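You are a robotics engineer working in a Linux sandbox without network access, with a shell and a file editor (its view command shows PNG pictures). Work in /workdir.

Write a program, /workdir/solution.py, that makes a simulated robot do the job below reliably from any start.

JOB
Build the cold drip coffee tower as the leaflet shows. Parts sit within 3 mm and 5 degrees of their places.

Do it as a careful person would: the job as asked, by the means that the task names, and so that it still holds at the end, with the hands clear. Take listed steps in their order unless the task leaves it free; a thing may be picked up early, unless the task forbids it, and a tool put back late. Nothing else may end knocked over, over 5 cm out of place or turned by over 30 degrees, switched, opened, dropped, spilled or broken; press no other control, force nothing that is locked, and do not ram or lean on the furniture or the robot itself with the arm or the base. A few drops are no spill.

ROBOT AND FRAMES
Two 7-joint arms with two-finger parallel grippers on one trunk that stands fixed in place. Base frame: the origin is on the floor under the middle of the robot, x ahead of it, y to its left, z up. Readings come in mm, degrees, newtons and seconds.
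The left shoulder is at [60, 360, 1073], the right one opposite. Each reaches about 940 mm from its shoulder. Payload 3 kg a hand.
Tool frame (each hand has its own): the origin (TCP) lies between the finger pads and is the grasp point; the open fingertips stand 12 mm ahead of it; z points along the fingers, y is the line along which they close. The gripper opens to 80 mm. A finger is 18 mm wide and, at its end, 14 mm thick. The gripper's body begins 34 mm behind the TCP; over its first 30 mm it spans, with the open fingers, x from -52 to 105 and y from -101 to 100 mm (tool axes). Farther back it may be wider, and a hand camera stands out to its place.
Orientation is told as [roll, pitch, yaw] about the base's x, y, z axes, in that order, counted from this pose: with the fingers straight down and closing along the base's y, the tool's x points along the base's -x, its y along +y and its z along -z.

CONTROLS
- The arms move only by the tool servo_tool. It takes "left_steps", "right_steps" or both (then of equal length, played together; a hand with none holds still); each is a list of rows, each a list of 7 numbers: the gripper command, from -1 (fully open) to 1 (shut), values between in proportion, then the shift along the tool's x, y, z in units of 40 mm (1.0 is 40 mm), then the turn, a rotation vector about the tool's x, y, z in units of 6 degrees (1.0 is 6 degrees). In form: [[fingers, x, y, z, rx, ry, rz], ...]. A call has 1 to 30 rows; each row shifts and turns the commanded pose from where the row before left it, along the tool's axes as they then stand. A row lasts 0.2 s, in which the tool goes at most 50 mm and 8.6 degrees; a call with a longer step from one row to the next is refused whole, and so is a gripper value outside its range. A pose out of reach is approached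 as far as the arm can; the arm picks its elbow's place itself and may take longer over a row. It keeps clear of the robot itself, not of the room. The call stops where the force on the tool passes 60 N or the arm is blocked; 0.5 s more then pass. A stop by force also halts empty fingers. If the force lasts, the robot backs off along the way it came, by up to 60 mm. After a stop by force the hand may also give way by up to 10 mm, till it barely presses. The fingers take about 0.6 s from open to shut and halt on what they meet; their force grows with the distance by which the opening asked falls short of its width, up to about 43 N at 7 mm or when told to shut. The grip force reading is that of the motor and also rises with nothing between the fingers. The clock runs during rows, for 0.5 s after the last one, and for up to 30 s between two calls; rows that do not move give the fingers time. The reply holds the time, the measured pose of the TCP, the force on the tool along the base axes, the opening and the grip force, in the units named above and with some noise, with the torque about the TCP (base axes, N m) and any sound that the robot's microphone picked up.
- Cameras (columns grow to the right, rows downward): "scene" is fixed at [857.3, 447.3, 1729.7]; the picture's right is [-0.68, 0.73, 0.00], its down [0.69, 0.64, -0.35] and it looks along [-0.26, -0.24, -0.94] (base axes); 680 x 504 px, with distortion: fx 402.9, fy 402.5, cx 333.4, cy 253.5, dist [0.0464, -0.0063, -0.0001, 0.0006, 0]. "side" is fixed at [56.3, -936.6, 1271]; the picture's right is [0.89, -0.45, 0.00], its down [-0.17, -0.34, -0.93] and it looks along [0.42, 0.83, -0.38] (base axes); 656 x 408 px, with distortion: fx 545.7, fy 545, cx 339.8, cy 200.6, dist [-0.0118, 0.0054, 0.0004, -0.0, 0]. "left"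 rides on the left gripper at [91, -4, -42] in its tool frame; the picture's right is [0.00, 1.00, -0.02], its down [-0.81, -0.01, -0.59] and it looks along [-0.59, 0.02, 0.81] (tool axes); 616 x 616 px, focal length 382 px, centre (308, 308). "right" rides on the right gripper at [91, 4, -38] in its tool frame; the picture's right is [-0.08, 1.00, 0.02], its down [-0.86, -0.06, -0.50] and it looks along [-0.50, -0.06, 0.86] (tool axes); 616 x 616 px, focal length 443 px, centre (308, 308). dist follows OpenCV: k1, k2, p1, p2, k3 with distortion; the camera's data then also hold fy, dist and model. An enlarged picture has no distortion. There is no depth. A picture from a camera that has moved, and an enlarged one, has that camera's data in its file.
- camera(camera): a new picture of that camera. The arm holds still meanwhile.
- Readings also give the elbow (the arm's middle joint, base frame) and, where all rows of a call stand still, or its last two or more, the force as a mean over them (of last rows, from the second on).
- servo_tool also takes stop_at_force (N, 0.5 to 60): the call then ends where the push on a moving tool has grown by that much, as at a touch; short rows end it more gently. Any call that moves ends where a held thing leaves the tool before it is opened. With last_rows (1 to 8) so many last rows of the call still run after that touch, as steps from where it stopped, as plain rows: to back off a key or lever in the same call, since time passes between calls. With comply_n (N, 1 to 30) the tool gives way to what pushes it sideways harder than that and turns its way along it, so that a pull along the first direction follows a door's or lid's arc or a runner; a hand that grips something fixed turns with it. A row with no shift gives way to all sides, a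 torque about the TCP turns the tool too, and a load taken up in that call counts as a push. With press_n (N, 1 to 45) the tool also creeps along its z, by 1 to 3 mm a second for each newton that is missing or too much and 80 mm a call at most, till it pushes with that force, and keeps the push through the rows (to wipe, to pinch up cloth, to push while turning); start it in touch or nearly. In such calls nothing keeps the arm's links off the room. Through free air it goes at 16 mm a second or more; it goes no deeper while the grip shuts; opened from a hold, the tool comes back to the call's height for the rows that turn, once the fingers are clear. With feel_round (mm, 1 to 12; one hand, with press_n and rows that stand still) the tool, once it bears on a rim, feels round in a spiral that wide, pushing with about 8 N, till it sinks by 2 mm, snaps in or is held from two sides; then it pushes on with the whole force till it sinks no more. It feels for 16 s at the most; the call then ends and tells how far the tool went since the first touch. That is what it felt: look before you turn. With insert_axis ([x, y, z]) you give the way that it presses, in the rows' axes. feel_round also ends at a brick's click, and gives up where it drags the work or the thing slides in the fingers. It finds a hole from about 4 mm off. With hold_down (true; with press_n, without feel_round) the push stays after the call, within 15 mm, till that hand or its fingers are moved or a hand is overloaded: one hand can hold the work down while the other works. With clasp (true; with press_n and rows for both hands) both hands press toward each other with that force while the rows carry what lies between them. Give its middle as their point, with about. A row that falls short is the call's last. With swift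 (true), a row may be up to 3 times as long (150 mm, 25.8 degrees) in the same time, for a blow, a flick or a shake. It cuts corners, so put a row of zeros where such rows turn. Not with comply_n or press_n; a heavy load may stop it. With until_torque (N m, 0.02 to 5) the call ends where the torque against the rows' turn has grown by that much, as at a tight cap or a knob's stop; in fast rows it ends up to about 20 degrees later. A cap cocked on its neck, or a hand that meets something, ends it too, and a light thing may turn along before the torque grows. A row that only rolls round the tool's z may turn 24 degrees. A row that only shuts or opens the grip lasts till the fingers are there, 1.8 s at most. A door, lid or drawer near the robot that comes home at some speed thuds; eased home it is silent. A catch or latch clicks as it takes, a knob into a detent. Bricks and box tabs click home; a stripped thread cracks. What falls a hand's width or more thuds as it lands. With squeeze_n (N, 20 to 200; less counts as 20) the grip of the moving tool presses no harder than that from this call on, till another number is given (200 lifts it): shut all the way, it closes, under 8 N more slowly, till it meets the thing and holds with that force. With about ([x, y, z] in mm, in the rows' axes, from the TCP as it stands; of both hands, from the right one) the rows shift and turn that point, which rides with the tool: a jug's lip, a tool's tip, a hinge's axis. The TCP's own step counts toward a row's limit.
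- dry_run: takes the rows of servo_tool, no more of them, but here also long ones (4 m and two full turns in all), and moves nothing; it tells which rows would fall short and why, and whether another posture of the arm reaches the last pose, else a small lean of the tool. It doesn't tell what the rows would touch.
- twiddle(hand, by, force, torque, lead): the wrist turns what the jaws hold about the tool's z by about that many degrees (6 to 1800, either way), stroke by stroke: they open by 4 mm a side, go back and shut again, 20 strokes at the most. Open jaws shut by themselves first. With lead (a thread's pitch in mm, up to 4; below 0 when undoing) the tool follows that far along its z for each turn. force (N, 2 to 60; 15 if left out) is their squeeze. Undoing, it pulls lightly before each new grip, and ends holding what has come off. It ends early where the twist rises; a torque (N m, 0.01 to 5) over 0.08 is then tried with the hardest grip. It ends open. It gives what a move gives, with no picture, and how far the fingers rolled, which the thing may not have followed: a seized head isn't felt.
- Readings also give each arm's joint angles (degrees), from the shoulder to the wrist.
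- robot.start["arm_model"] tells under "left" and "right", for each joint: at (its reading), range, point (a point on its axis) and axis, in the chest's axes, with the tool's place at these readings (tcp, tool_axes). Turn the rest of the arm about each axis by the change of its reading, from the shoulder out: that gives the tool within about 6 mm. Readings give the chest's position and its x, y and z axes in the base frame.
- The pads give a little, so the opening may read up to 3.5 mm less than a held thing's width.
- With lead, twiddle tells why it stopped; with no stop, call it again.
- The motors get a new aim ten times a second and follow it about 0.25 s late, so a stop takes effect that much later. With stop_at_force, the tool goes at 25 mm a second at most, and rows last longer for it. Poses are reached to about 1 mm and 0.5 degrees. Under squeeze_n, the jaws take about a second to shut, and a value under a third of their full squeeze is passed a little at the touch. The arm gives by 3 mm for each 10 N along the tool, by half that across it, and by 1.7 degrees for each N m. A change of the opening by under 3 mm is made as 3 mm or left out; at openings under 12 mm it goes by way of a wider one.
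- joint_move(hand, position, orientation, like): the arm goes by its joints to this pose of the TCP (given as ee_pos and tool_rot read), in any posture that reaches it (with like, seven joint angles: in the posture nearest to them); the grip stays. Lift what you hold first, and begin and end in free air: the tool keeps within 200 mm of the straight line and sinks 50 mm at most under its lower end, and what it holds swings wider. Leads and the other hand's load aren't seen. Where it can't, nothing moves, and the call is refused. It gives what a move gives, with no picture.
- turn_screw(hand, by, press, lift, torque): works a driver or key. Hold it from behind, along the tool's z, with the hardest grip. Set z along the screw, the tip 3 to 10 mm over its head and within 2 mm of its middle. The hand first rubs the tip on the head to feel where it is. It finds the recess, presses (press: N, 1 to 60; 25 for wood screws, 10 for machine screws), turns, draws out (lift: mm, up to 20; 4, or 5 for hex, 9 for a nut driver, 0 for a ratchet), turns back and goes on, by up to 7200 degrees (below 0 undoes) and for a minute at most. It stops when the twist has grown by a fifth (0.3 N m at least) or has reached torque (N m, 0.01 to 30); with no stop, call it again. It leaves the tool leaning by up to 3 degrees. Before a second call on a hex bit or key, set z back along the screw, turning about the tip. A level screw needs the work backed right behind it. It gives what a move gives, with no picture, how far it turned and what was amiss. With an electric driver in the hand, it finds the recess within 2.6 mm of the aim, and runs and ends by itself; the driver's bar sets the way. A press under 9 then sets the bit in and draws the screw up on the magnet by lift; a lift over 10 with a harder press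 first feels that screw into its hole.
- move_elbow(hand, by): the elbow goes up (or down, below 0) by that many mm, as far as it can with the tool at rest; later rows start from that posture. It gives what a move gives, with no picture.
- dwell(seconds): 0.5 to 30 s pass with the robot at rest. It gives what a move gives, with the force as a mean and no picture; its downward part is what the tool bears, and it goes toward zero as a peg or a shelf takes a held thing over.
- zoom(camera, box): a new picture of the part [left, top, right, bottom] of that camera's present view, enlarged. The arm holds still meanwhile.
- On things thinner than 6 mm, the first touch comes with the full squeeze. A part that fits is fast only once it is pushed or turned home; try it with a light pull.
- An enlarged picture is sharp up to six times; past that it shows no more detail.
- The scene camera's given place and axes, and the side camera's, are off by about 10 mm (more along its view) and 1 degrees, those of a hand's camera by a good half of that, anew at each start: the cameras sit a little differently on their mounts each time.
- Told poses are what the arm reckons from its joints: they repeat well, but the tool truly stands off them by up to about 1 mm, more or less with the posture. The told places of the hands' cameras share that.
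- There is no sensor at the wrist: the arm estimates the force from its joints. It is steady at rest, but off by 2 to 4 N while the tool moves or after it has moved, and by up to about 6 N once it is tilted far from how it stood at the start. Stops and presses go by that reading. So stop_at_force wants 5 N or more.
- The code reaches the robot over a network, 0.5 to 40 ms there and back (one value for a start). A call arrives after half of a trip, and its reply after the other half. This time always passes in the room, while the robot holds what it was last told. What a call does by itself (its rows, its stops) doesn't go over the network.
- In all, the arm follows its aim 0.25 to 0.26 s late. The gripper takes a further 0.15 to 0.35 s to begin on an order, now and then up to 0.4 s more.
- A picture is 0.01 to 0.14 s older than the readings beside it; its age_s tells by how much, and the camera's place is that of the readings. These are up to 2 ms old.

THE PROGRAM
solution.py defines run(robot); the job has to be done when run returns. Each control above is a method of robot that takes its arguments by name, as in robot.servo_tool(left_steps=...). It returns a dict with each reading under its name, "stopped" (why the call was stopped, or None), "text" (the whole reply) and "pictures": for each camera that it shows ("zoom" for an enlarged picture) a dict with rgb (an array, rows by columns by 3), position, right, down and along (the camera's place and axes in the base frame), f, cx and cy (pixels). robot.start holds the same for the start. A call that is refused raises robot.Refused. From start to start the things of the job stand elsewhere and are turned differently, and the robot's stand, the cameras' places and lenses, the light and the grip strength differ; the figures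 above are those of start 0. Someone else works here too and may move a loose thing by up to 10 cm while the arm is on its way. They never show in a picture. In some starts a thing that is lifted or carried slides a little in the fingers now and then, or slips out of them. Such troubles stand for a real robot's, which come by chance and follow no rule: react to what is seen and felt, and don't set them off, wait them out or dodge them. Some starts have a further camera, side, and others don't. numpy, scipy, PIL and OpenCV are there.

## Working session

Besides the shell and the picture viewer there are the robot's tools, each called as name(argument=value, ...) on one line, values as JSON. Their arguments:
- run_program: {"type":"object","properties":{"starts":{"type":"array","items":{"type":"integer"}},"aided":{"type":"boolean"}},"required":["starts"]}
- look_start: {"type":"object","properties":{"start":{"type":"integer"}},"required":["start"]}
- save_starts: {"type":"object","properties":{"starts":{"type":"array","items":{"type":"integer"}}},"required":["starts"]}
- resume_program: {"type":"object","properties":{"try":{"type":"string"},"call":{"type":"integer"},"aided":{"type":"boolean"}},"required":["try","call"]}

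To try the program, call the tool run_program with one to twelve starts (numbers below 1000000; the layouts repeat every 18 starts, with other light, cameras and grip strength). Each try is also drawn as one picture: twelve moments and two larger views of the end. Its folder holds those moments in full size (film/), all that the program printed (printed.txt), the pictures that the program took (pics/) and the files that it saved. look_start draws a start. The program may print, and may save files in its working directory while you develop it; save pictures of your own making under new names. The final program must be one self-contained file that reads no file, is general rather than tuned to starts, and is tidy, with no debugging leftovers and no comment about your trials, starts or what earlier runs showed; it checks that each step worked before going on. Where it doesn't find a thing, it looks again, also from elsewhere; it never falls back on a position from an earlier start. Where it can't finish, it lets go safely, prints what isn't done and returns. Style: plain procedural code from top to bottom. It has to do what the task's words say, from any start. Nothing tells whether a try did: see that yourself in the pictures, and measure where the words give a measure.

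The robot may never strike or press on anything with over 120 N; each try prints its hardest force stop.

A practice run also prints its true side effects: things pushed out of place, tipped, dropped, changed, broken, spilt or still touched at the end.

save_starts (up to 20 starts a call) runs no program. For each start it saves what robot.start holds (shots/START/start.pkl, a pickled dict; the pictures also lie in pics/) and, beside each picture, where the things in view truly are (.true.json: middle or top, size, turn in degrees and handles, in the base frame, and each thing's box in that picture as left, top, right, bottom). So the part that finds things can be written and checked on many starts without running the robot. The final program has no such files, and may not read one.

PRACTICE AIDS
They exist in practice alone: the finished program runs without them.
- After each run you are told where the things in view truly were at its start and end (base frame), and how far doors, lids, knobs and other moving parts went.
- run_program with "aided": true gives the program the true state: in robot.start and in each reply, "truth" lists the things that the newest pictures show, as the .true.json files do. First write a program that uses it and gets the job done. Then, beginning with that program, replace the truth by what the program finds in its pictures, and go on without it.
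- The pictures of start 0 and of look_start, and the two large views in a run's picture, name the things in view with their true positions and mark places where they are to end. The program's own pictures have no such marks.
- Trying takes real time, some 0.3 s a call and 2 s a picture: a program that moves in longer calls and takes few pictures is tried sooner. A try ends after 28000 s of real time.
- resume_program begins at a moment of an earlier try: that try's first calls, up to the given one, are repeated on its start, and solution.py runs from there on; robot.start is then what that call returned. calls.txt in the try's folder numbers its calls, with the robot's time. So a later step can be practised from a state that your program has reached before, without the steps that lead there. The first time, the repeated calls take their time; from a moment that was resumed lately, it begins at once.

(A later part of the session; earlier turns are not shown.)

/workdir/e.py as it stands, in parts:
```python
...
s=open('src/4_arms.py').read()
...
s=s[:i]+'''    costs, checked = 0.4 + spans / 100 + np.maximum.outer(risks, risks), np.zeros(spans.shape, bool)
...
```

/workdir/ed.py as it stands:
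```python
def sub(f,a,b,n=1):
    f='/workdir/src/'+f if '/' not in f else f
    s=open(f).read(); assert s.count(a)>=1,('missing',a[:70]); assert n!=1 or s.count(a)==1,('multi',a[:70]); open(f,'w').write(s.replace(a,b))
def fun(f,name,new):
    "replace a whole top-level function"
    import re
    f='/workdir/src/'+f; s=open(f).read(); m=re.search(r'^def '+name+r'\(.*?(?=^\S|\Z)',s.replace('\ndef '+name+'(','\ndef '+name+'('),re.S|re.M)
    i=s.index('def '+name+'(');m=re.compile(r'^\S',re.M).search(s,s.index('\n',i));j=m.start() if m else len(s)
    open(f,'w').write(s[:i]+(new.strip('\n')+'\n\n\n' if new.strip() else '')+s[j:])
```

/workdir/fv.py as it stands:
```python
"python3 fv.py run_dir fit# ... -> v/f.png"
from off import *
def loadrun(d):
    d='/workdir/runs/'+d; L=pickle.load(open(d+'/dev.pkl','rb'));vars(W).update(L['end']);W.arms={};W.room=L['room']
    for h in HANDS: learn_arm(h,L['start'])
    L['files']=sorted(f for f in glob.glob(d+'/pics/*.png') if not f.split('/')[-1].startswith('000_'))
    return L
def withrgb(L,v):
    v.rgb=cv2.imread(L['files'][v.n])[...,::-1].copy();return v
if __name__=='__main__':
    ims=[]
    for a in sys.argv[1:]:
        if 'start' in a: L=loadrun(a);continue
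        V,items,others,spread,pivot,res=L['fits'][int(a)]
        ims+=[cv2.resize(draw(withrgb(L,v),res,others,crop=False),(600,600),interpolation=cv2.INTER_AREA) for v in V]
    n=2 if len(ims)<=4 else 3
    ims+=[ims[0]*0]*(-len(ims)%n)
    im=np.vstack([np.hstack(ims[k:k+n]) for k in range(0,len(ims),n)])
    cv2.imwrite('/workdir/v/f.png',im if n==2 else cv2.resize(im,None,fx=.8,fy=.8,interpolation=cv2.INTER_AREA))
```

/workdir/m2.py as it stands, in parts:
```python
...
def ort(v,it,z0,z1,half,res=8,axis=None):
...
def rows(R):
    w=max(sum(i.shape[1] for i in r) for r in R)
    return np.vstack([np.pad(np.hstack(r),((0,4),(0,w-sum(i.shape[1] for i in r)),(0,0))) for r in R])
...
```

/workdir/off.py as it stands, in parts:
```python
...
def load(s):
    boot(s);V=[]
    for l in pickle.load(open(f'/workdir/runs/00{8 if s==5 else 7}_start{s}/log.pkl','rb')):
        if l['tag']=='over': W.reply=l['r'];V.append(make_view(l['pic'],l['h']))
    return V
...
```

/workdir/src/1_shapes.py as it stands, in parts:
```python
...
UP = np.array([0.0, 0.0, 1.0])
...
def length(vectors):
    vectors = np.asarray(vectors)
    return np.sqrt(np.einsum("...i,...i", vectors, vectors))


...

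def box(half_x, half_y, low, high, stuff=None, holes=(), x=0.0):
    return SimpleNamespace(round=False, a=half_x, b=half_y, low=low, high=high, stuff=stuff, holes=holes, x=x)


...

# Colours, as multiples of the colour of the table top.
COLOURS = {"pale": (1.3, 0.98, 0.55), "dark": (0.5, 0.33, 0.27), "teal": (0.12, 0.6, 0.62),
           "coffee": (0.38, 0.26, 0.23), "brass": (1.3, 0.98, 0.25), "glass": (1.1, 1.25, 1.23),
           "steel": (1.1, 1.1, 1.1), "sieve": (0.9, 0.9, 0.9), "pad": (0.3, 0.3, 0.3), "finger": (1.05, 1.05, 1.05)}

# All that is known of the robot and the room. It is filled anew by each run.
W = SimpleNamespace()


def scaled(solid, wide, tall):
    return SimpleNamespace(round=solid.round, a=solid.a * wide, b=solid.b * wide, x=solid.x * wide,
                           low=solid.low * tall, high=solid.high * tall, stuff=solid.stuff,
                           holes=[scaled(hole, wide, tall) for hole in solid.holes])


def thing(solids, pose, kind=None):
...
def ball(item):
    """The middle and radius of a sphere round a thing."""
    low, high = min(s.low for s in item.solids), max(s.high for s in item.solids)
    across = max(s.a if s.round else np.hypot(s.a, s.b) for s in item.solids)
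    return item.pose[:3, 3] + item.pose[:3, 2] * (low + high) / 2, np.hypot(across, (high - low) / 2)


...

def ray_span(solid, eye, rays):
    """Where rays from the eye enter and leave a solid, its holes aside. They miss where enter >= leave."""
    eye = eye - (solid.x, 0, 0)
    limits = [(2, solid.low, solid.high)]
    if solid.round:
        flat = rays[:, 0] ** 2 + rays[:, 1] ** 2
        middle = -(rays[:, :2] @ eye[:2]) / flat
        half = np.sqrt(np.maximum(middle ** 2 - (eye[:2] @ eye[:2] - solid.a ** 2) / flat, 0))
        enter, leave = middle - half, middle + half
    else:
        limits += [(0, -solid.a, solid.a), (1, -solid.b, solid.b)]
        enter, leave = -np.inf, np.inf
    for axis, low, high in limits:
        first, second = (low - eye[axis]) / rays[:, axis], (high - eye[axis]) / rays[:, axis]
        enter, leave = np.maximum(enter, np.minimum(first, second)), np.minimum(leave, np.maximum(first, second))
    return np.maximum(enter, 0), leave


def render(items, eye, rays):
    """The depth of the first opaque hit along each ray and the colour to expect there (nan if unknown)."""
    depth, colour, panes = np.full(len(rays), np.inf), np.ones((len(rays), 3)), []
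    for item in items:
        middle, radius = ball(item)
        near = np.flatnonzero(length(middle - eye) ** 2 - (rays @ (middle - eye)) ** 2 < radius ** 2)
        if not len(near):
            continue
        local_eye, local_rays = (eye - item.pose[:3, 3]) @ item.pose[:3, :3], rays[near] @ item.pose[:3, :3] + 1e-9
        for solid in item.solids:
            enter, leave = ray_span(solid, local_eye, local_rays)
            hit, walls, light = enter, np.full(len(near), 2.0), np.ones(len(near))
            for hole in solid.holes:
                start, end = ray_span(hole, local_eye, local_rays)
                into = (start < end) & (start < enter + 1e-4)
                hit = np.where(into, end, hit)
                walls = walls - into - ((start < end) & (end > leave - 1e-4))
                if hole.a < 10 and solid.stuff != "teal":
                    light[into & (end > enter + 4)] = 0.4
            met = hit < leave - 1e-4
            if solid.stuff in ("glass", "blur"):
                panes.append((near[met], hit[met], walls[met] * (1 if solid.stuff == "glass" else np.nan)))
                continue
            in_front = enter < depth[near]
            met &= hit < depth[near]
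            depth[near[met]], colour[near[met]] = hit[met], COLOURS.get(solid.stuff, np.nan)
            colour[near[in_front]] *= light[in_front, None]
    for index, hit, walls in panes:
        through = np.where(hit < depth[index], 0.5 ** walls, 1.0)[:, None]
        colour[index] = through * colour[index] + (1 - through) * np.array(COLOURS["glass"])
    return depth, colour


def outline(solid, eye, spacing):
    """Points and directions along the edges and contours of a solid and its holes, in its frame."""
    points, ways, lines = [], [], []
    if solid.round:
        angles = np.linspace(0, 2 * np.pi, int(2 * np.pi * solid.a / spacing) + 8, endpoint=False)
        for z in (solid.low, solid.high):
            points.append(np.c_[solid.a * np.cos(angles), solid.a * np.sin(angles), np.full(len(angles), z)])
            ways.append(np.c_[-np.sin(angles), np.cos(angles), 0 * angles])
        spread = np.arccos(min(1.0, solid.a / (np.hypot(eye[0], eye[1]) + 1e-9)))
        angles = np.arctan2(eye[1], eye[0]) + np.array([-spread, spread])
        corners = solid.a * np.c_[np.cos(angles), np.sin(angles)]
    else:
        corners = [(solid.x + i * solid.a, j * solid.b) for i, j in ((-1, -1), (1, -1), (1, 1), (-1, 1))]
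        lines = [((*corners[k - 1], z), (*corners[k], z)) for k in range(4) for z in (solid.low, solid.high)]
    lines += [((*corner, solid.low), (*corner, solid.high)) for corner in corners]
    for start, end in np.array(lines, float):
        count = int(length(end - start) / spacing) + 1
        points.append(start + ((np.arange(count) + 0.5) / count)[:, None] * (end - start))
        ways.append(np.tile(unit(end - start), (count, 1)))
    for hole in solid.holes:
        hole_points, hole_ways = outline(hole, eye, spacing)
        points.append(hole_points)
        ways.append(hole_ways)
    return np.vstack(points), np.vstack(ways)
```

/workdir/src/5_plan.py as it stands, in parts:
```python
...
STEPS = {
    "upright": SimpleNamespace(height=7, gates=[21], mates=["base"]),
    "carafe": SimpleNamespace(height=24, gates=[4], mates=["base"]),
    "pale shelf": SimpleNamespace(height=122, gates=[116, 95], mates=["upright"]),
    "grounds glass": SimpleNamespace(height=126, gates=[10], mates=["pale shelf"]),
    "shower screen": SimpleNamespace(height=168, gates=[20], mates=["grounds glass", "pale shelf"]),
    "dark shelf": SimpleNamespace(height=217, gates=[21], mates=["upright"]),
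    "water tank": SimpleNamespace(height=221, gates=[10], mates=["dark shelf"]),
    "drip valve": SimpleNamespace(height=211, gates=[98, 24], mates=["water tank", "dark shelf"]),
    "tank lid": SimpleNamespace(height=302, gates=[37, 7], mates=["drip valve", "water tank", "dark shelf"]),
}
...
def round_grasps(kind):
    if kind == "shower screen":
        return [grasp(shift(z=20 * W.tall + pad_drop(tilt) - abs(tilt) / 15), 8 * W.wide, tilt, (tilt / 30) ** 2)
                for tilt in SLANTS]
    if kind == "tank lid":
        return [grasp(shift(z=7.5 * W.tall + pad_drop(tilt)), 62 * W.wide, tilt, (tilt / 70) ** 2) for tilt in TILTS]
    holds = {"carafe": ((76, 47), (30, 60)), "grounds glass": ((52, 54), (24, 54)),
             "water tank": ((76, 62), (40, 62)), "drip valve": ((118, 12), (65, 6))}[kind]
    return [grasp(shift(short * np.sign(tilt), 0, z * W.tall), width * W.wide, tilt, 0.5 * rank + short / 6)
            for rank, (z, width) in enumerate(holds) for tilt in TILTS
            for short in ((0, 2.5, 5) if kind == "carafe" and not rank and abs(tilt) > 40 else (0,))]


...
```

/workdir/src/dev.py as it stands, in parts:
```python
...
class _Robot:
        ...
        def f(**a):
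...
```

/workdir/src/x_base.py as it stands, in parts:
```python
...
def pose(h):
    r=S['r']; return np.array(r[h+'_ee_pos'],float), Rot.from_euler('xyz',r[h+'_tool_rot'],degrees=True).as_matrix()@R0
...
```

View /workdir/v/f.png

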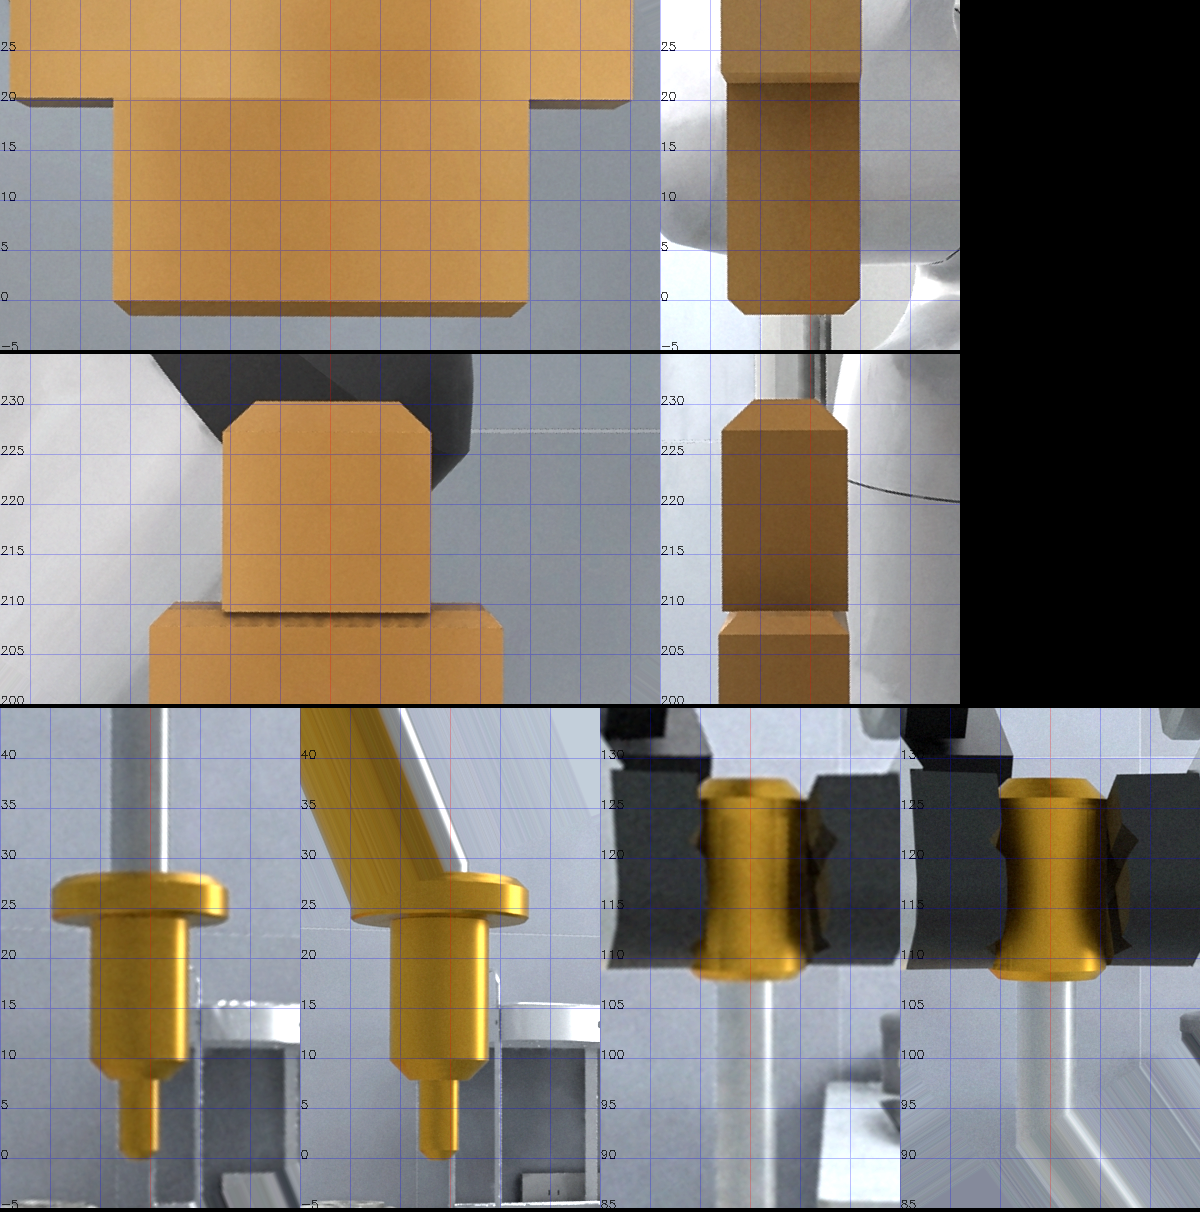

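```bash
cd /workdir && cat > t2.py <<'E'
from m2 import *
C,G,S,K,L=[out[k] for k in ('carafe','grounds glass','shower screen','water tank','tank lid')]
cv2.imwrite('v/f.png',rows([[ort(*C[1],-5,92,35,6),ort(*C[3],-5,92,35,6),ort(*K[1],-5,92,35,6)],[ort(*G[1],-5,66,35,6),ort(*G[3],-5,66,35,6),ort(*K[3],21,92,35,6)],[ort(*S[1],-5,30,35,6),ort(*L[1],-5,30,35,6),ort(*L[3],-5,30,35,6)]]))
E
python3 t2.py
```

```text
(no output)
```

View /workdir/v/f.png

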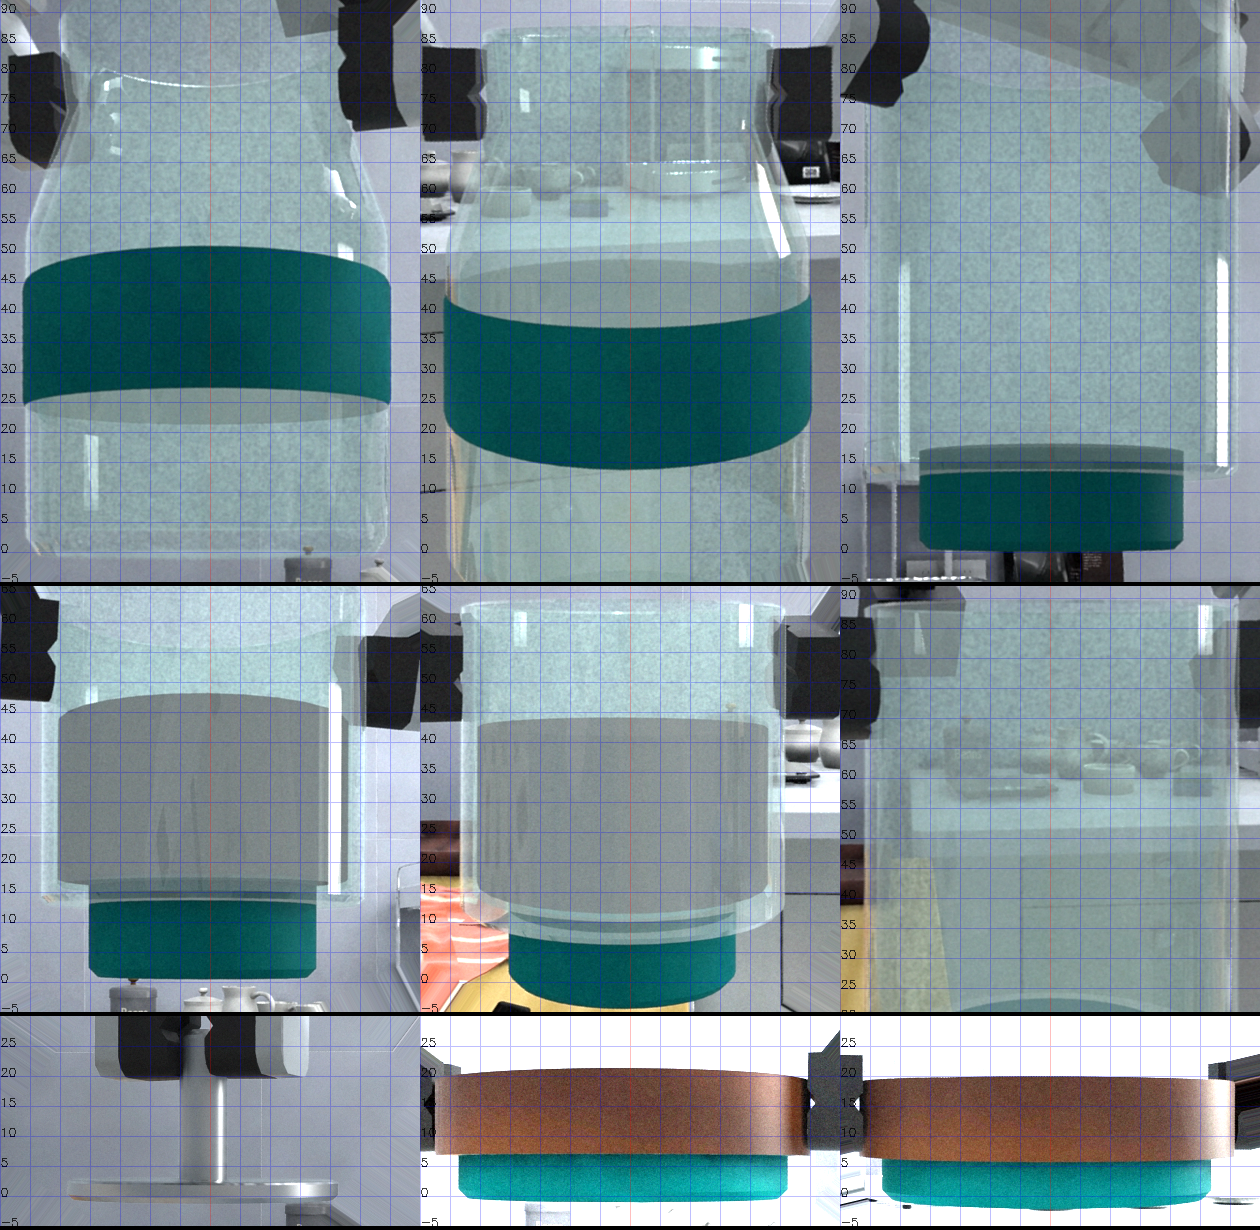

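```bash
cd /workdir && cat > t2.py <<'E'
from m2 import *
from fv import *
S=out['pale shelf'];ims=[S[0][0].rgb[...,::-1],S[2][0].rgb[...,::-1],out['tank lid'][4][0].rgb[...,::-1]]
L=loadrun('012_start2');ims+=[cv2.imread(L['files'][k]) for k in (16,95,96)]
ims=[cv2.resize(np.clip(i*(140/np.median(i)),0,255).astype(np.uint8),(500,500),interpolation=cv2.INTER_AREA) for i in ims]
cv2.imwrite('v/f.png',rows([ims[:3],ims[3:]]))
E
python3 t2.py; cat runs/012_start2/pics/000_scene.json; python3 -c "
import pickle;s=pickle.load(open('/workdir/shots/2/start.pkl','rb'));print({k:v for k,v in s['pictures']['scene'].items() if k!='rgb'})
for i in range(0,36,2):
    p=pickle.load(open(f'/workdir/shots/{i}/start.pkl','rb'))['pictures'];print(i,[(k,p[k]['position'],p[k]['rgb'].shape[:2],round(p[k]['f'])) for k in p if k[0]=='s'])"
```

```text
{"position": [234.1, 355.6, 2125.3], "right": [-0.5779, -0.8161, 0.0], "down": [-0.7508, 0.5317, -0.3919], "along": [0.3199, -0.2265, -0.92], "f": 667.1, "cx": 354.2, "cy": 256.1, "fy": 668.0, "dist": [-0.0121, 0.0112, 0.0007, -0.0005, 0], "model": "radial", "age_s": 0.048}{'position': array([ 234.1,  355.6, 2125.3]), 'right': array([-0.5779, -0.8161,  0.    ]), 'down': array([-0.7508,  0.5317, -0.3919]), 'along': array([ 0.3199, -0.2265, -0.92  ]), 'f': 667.1, 'cx': 354.2, 'cy': 256.1, 'fy': 668.0, 'dist': array([-0.0121,  0.0112,  0.0007, -0.0005,  0.    ]), 'model': 'radial', 'age_s': 0.048}
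0 [('scene', array([ 857.3,  447.3, 1729.7]), (504, 680), 403), ('side', array([  56.3, -936.6, 1271. ]), (408, 656), 546)]
2 [('scene', array([ 234.1,  355.6, 2125.3]), (504, 680), 667), ('side', array([ 474.8, -737.6, 1281.3]), (408, 656), 530)]
4 [('scene', array([ 459.3,  247.3, 1959.7]), (504, 680), 657), ('side', array([ 168.4, -607.8, 1180.7]), (408, 656), 568)]
6 [('scene', array([ 740.9,  257.3, 1948.5]), (504, 680), 564), ('side', array([ 392.3, -935.7, 1258.6]), (408, 656), 562)]
8 [('scene', array([ 657.7, -185. , 2020.1]), (504, 680), 592), ('side', array([ -39. , -803.6, 1204.6]), (408, 656), 535)]
10 [('scene', array([ 404.2,   19.9, 1693.6]), (504, 680), 698), ('side', array([ 106.8, -505.6, 1118. ]), (408, 656), 515)]
12 [('scene', array([ 301.7,  125.7, 2089.2]), (504, 680), 705), ('side', array([ 208.2, -685.9, 1102.2]), (408, 656), 540)]
14 [('scene', array([ 376.7,  343.6, 1704.5]), (504, 680), 656), ('side', array([ 363. , -662.5, 1157.2]), (408, 656), 551)]
16 [('scene', array([ 438.5,   -2. , 1886.3]), (504, 680), 518), ('side', array([  81.3, -902.6, 1318.8]), (408, 656), 551)]
18 [('scene', array([ 385.9,  303.3, 1763.3]), (504, 680), 524), ('side', array([ 279.8, -680.7, 1183.6]), (408, 656), 546)]
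20 [('scene', array([ 351.7,  211.6, 1815.5]), (504, 680), 548), ('side', array([ 483. , -769.9, 1189. ]), (408, 656), 540)]
22 [('scene', array([ 299.4,  201.5, 2281.6]), (504, 680), 684), ('side', array([ 116.3, -552.8, 1262.3]), (408, 656), 540)]
24 [('scene', array([ 473.7,   -9.9, 1890.4]), (504, 680), 506), ('side', array([ 259.7, -911.9, 1213.1]), (408, 656), 540)]
26 [('scene', array([ 449.2,  160.3, 1849.5]), (504, 680), 630), ('side', array([ 333.6, -650.7, 1182.2]), (408, 656), 562)]
28 [('scene', array([ 480.8,   41.3, 1717.6]), (504, 680), 684), ('side', array([ 405.6, -681. , 1161.2]), (408, 656), 506)]
30 [('scene', array([ 523.4,  260.7, 1758.2]), (504, 680), 498), ('side', array([ 130.4, -638.6, 1085.7]), (408, 656), 551)]
32 [('scene', array([ 476.4,   36.2, 1751.5]), (504, 680), 496), ('side', array([ -27.8, -876.7, 1146.8]), (408, 656), 535)]
34 [('scene', array([ 474.4,  178.9, 1912.8]), (504, 680), 540), ('side', array([ 361.7, -657.5, 1207.9]), (408, 656), 574)]
```

View /workdir/v/f.png

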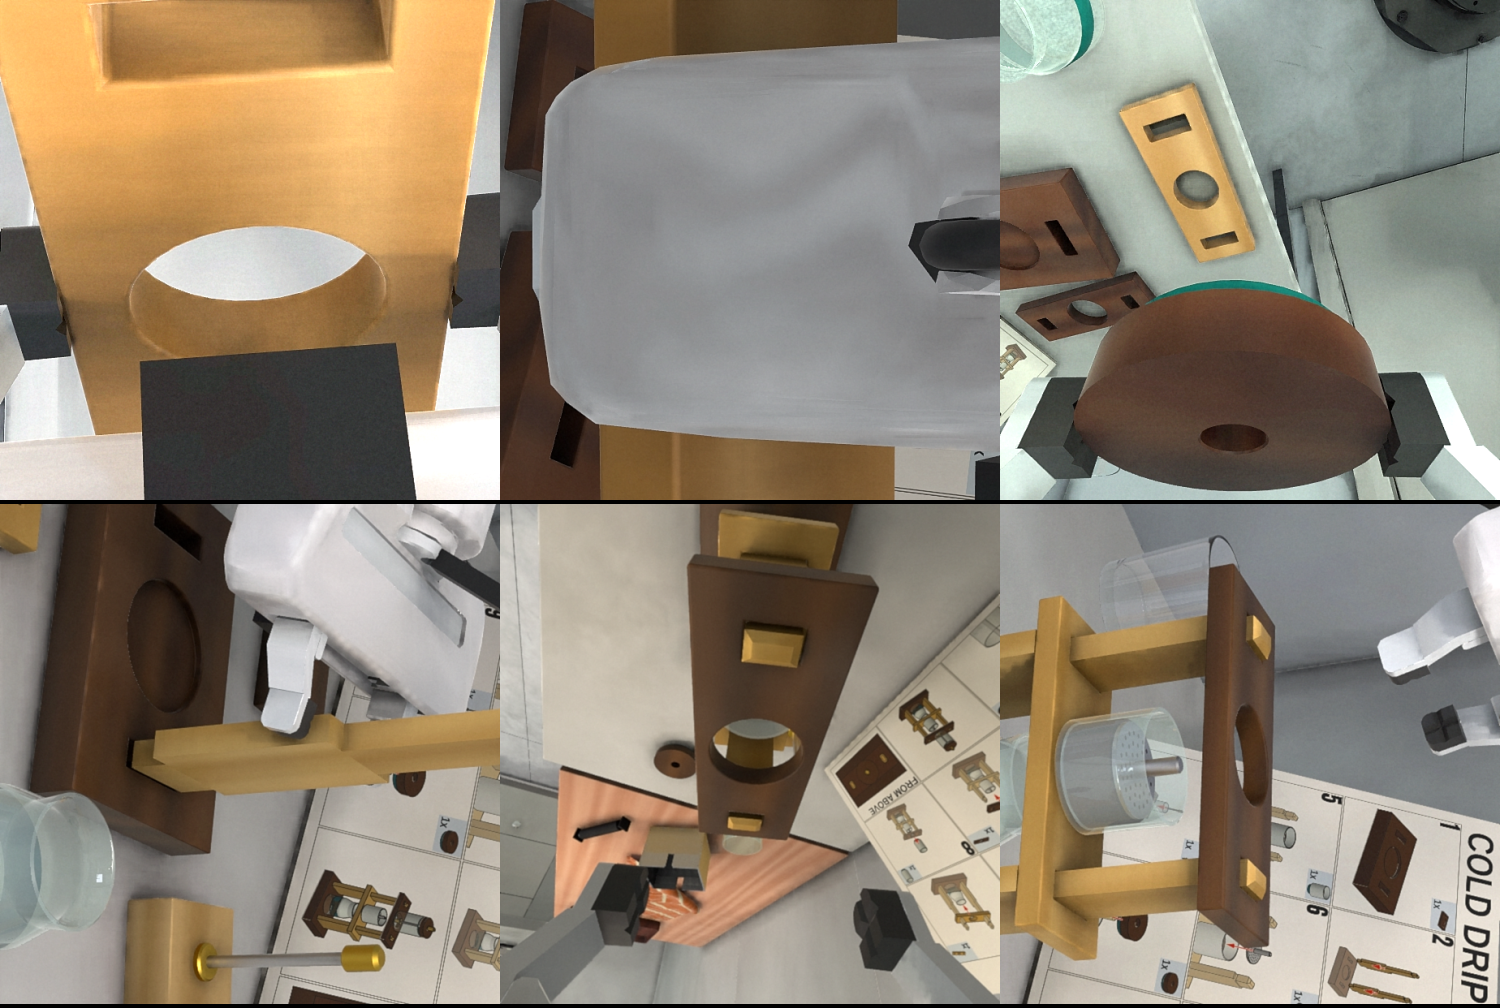

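```bash
cd /workdir
cat > e.py <<'E'
from ed import *
s=open('src/1_shapes.py').read()
i=s.index('def box(');j=s.index('# Colours, as')
s=s[:i]+'''def box(half_x, half_y, low, high, stuff=None, holes=(), x=0.0, bevel=0.0):
    return SimpleNamespace(round=False, a=half_x, b=half_y, low=low, high=high, stuff=stuff, holes=holes, x=x,
                           bevel=bevel)


def drum(radius, low, high, stuff=None, holes=()):
    return SimpleNamespace(**{**vars(box(radius, radius, low, high, stuff, holes)), "round": True})


SLOT = 58.0


def slots(half_y, low, high):
    return [box(6.5, half_y, low, high, x=side * SLOT) for side in (-1, 1)]


SHAPES = {
    "base": [box(85, 55, 0, 28, "dark", slots(20.5, 6, 28) + [drum(30.5, 23, 28)], bevel=0.7)],
    "upright": [box(6, 20, 0, 23, "pale", bevel=1.5), box(6, 30, 20.2, 114.7, "pale", bevel=1),
                box(6, 17, 111, 211, "pale", bevel=2.5), box(6, 10, 206, 231, "pale", bevel=3)],
    "carafe": [drum(29.8, 1, 50, "glass", [drum(27.5, 4, 50)]), drum(30.3, 22, 42, "teal", [drum(29.9, 22, 42)]),
               drum(28.5, 50, 58, "blur"), drum(26, 58, 67, "blur"), drum(23.7, 67, 86.5, "glass", [drum(21.5, 67, 86.5)])],
    "pale shelf": [box(80, 30, 0, 14, "pale", slots(17.5, 0, 14) + [drum(19.5, 0, 14)], bevel=0.7)],
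    "grounds glass": [drum(19, 0.5, 15.5, "teal"), drum(27, 12, 62, "glass", [drum(24.5, 15, 62)]),
                      drum(24.2, 15.5, 42, "coffee")],
    "shower screen": [drum(22.4, 0.3, 2.7, "sieve"), drum(3.5, 2.7, 28, "steel")],
    "dark shelf": [box(80, 30, 0, 14, "dark", slots(10.5, 0, 14) + [drum(22.5, 0, 14)], bevel=0.7)],
    "water tank": [drum(22, 0.5, 16, "teal", [drum(5.5, 0.5, 16)]), drum(31, 12, 88, "glass", [drum(28.3, 15, 88)])],
    "drip valve": [drum(2, 0, 9, "brass"), drum(5, 9, 24, "brass"), drum(9, 24, 28, "brass"), drum(3, 28, 108, "steel"),
                   drum(6, 108, 127.3, "brass")],
    "tank lid": [drum(27.5, 0.5, 7, "teal", [drum(6.8, 0.5, 7)]), drum(31, 7, 19, "dark", [drum(6.8, 7, 19)])],
    "valve holder": [box(27.5, 27.5, 0, 28, "pale", [drum(5.5, 4, 28)], bevel=0.7)],
}

'''+s[j:]
open('src/1_shapes.py','w').write(s)
fun('1_shapes.py','scaled','''
def scaled(solid, wide, tall):
    return SimpleNamespace(round=solid.round, a=solid.a * wide, b=solid.b * wide, x=solid.x * wide,
                           low=solid.low * tall, high=solid.high * tall, stuff=solid.stuff, bevel=solid.bevel * wide,
                           holes=[scaled(hole, wide, tall) for hole in solid.holes])
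''')
fun('1_shapes.py','ray_span','''
def ray_span(solid, eye, rays):
    """Where rays from the eye enter and leave a solid, its holes aside. They miss where enter >= leave."""
    eye, half_z = eye - (solid.x, 0, (solid.low + solid.high) / 2), (solid.high - solid.low) / 2
    slabs, enter, leave = [(UP, half_z)], -np.inf, np.inf
    if solid.round:
        flat = rays[:, 0] ** 2 + rays[:, 1] ** 2
        middle = -(rays[:, :2] @ eye[:2]) / flat
        half = np.sqrt(np.maximum(middle ** 2 - (eye[:2] @ eye[:2] - solid.a ** 2) / flat, 0))
        enter, leave = middle - half, middle + half
    else:
        for axis, half in zip(np.eye(3), (solid.a, solid.b)):
            slabs += [(axis, half)] + [(axis + side * UP, half + half_z - solid.bevel) for side in (-1, 1) if solid.bevel]
    for normal, half in slabs:
        speed = rays @ normal
        middle, spread = -(eye @ normal) / speed, abs(half / speed)
        enter, leave = np.maximum(enter, middle - spread), np.minimum(leave, middle + spread)
    return np.maximum(enter, 0), leave
''')
fun('1_shapes.py','render','''
def render(items, eye, rays):
    """The depth of the first opaque hit along each ray and the colour to expect there (nan if unknown)."""
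    depth, colour, panes = np.full(len(rays), np.inf), np.ones((len(rays), 3)), []
    for item in items:
        middle, radius = ball(item)
        near = np.flatnonzero(length(middle - eye) ** 2 - (rays @ (middle - eye)) ** 2 < radius ** 2)
        local_eye, local_rays = (eye - item.pose[:3, 3]) @ item.pose[:3, :3], rays[near] @ item.pose[:3, :3] + 1e-9
        for solid in item.solids if len(near) else ():
            enter, leave = ray_span(solid, local_eye, local_rays)
            hit, far_wall, light = enter, leave, np.ones(len(near))
            for hole in solid.holes:
                start, end = ray_span(hole, local_eye, local_rays)
                into = (start < end) & (start < enter + 1e-4)
                hit, far_wall = np.where(into, end, hit), np.where(start < end, end, enter)
                if hole.a < 10 and solid.stuff != "teal":
                    light[into & (end > enter + 4)] = 0.4
            if solid.stuff in CLEARNESS:
                panes += [(near, np.where(wall < leave - 1e-4, wall, np.inf), solid.stuff) for wall in (hit, far_wall)]
                panes[-1][1][far_wall == hit] += np.where(enter < hit, np.inf, 0)[far_wall == hit]
                continue
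            in_front, met = enter < depth[near], hit < np.minimum(leave - 1e-4, depth[near])
            depth[near[met]], colour[near[met]] = hit[met], COLOURS.get(solid.stuff, np.nan)
            colour[near[in_front]] *= light[in_front, None]
    for near, wall, stuff in panes:
        behind = near[wall < depth[near]]
        colour[behind] = CLEARNESS[stuff] * (colour[behind] - COLOURS["glass"]) + COLOURS["glass"]
    return depth, colour
'''.replace('''                panes += [(near, np.where(wall < leave - 1e-4, wall, np.inf), solid.stuff) for wall in (hit, far_wall)]
                panes[-1][1][far_wall == hit] += np.where(enter < hit, np.inf, 0)[far_wall == hit]
''','''                for wall in (np.where(hit == enter, enter, leave), far_wall):
                    panes.append((near, np.where(wall < leave - 1e-4, wall, np.inf), solid.stuff))
'''))
sub('1_shapes.py','''
# All that is known''','''CLEARNESS = {"glass": 0.45, "blur": np.nan}

# All that is known''')
sub('1_shapes.py','''        corners = [(solid.x + i * solid.a, j * solid.b) for i, j in ((-1, -1), (1, -1), (1, 1), (-1, 1))]
        lines = [((*corners[k - 1], z), (*corners[k], z)) for k in range(4) for z in (solid.low, solid.high)]
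    lines += [((*corner, solid.low), (*corner, solid.high)) for corner in corners]
''','''        for inset in sorted({solid.bevel, 0.0}, reverse=True):
            corners = np.array([(-1, -1), (1, -1), (1, 1), (-1, 1)]) * (solid.a - inset, solid.b - inset) + (solid.x, 0)
            levels = solid.low + solid.bevel - inset, solid.high - solid.bevel + inset
            lines += [((*corners[k - 1], z), (*corners[k], z)) for k in range(4) for z in levels]
    lines += [((*corner, solid.low + solid.bevel), (*corner, solid.high - solid.bevel)) for corner in corners]
''')
s=open('src/5_plan.py').read()
for a,b in (('7, gates=[21], mates=["base"]','7.6, gates=[20.4], mates=["base"]'),('24, gates=[4]','23, gates=[5]'),('122, gates=[116, 95]','122.3, gates=[116.3, 96.3]'),('126, gates=[10]','124.3, gates=[12]'),('168, gates','166.3, gates'),('217, gates=[21]','218.5, gates=[20]'),('221, gates=[10]','220.5, gates=[12]'),('211, gates=[98, 24]','212.5, gates=[96, 16]'),('302, gates=[37, 7]','301.5, gates=[39, 7]')):
    assert a in s,a; s=s.replace(a,b)
s=s.replace('abs(tilt) / 15), 8 * W.wide','abs(tilt) / 15), 7 * W.wide')
open('src/5_plan.py','w').write(s)
E
python3 e.py; cat t1.py
```

```text
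from off import *
for s in map(int,sys.argv[1:]):
    t=time.time();V=load(s);pts=calibrate(V);t1=time.time();find_table(V);z0=W.table;measure_kit(V);t2=time.time()
    T=truth(s);b=[t for t in T if t['name']=='tower base'][0];u=[t for t in T if t['name']=='tower upright'][0]
    print(s,len(V),'pts',len(pts),'table %.1f %.1f / %d'%(z0,W.table,b['foot_top_z'][0]),'wide %.3f/%.3f tall %.3f/%.3f'%(W.wide,b['size'][0]/170,W.tall,u['size'][2]/231),'t %.1f %.1f'%(t1-t,t2-t1))
    things=[];lf=find_leaflet(pts);o=['leaf w %.0f top %.0f'%(2*lf.solids[0].b,(lf.pose@shift(z=lf.solids[0].high))[2,3]-W.table)]
    for kind in ['base','upright','upright','pale shelf','dark shelf','valve holder','tank lid','grounds glass','water tank','carafe','shower screen']:
        r=locate(V,kind,things,90 if kind=='upright' else 0);things.append(r.items[0])
        c=ball(r.items[0])[0];tt=[np.array(t['centre']) for t in T if t['name']==NAMES.get(kind,kind).replace('valve holder','drip valve')]
        e=min([(c-x)[:2] for x in tt],key=length)
        o.append('%s %.1f'%(kind[:2],length(e)))
    print('   ','; '.join(o),'t %.1f'%(time.time()-t2))
    for v in V: del v.features
    pickle.dump((dict(vars(W)),V,things,pts),open(f'/tmp/sv{s}.pkl','wb'))
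```

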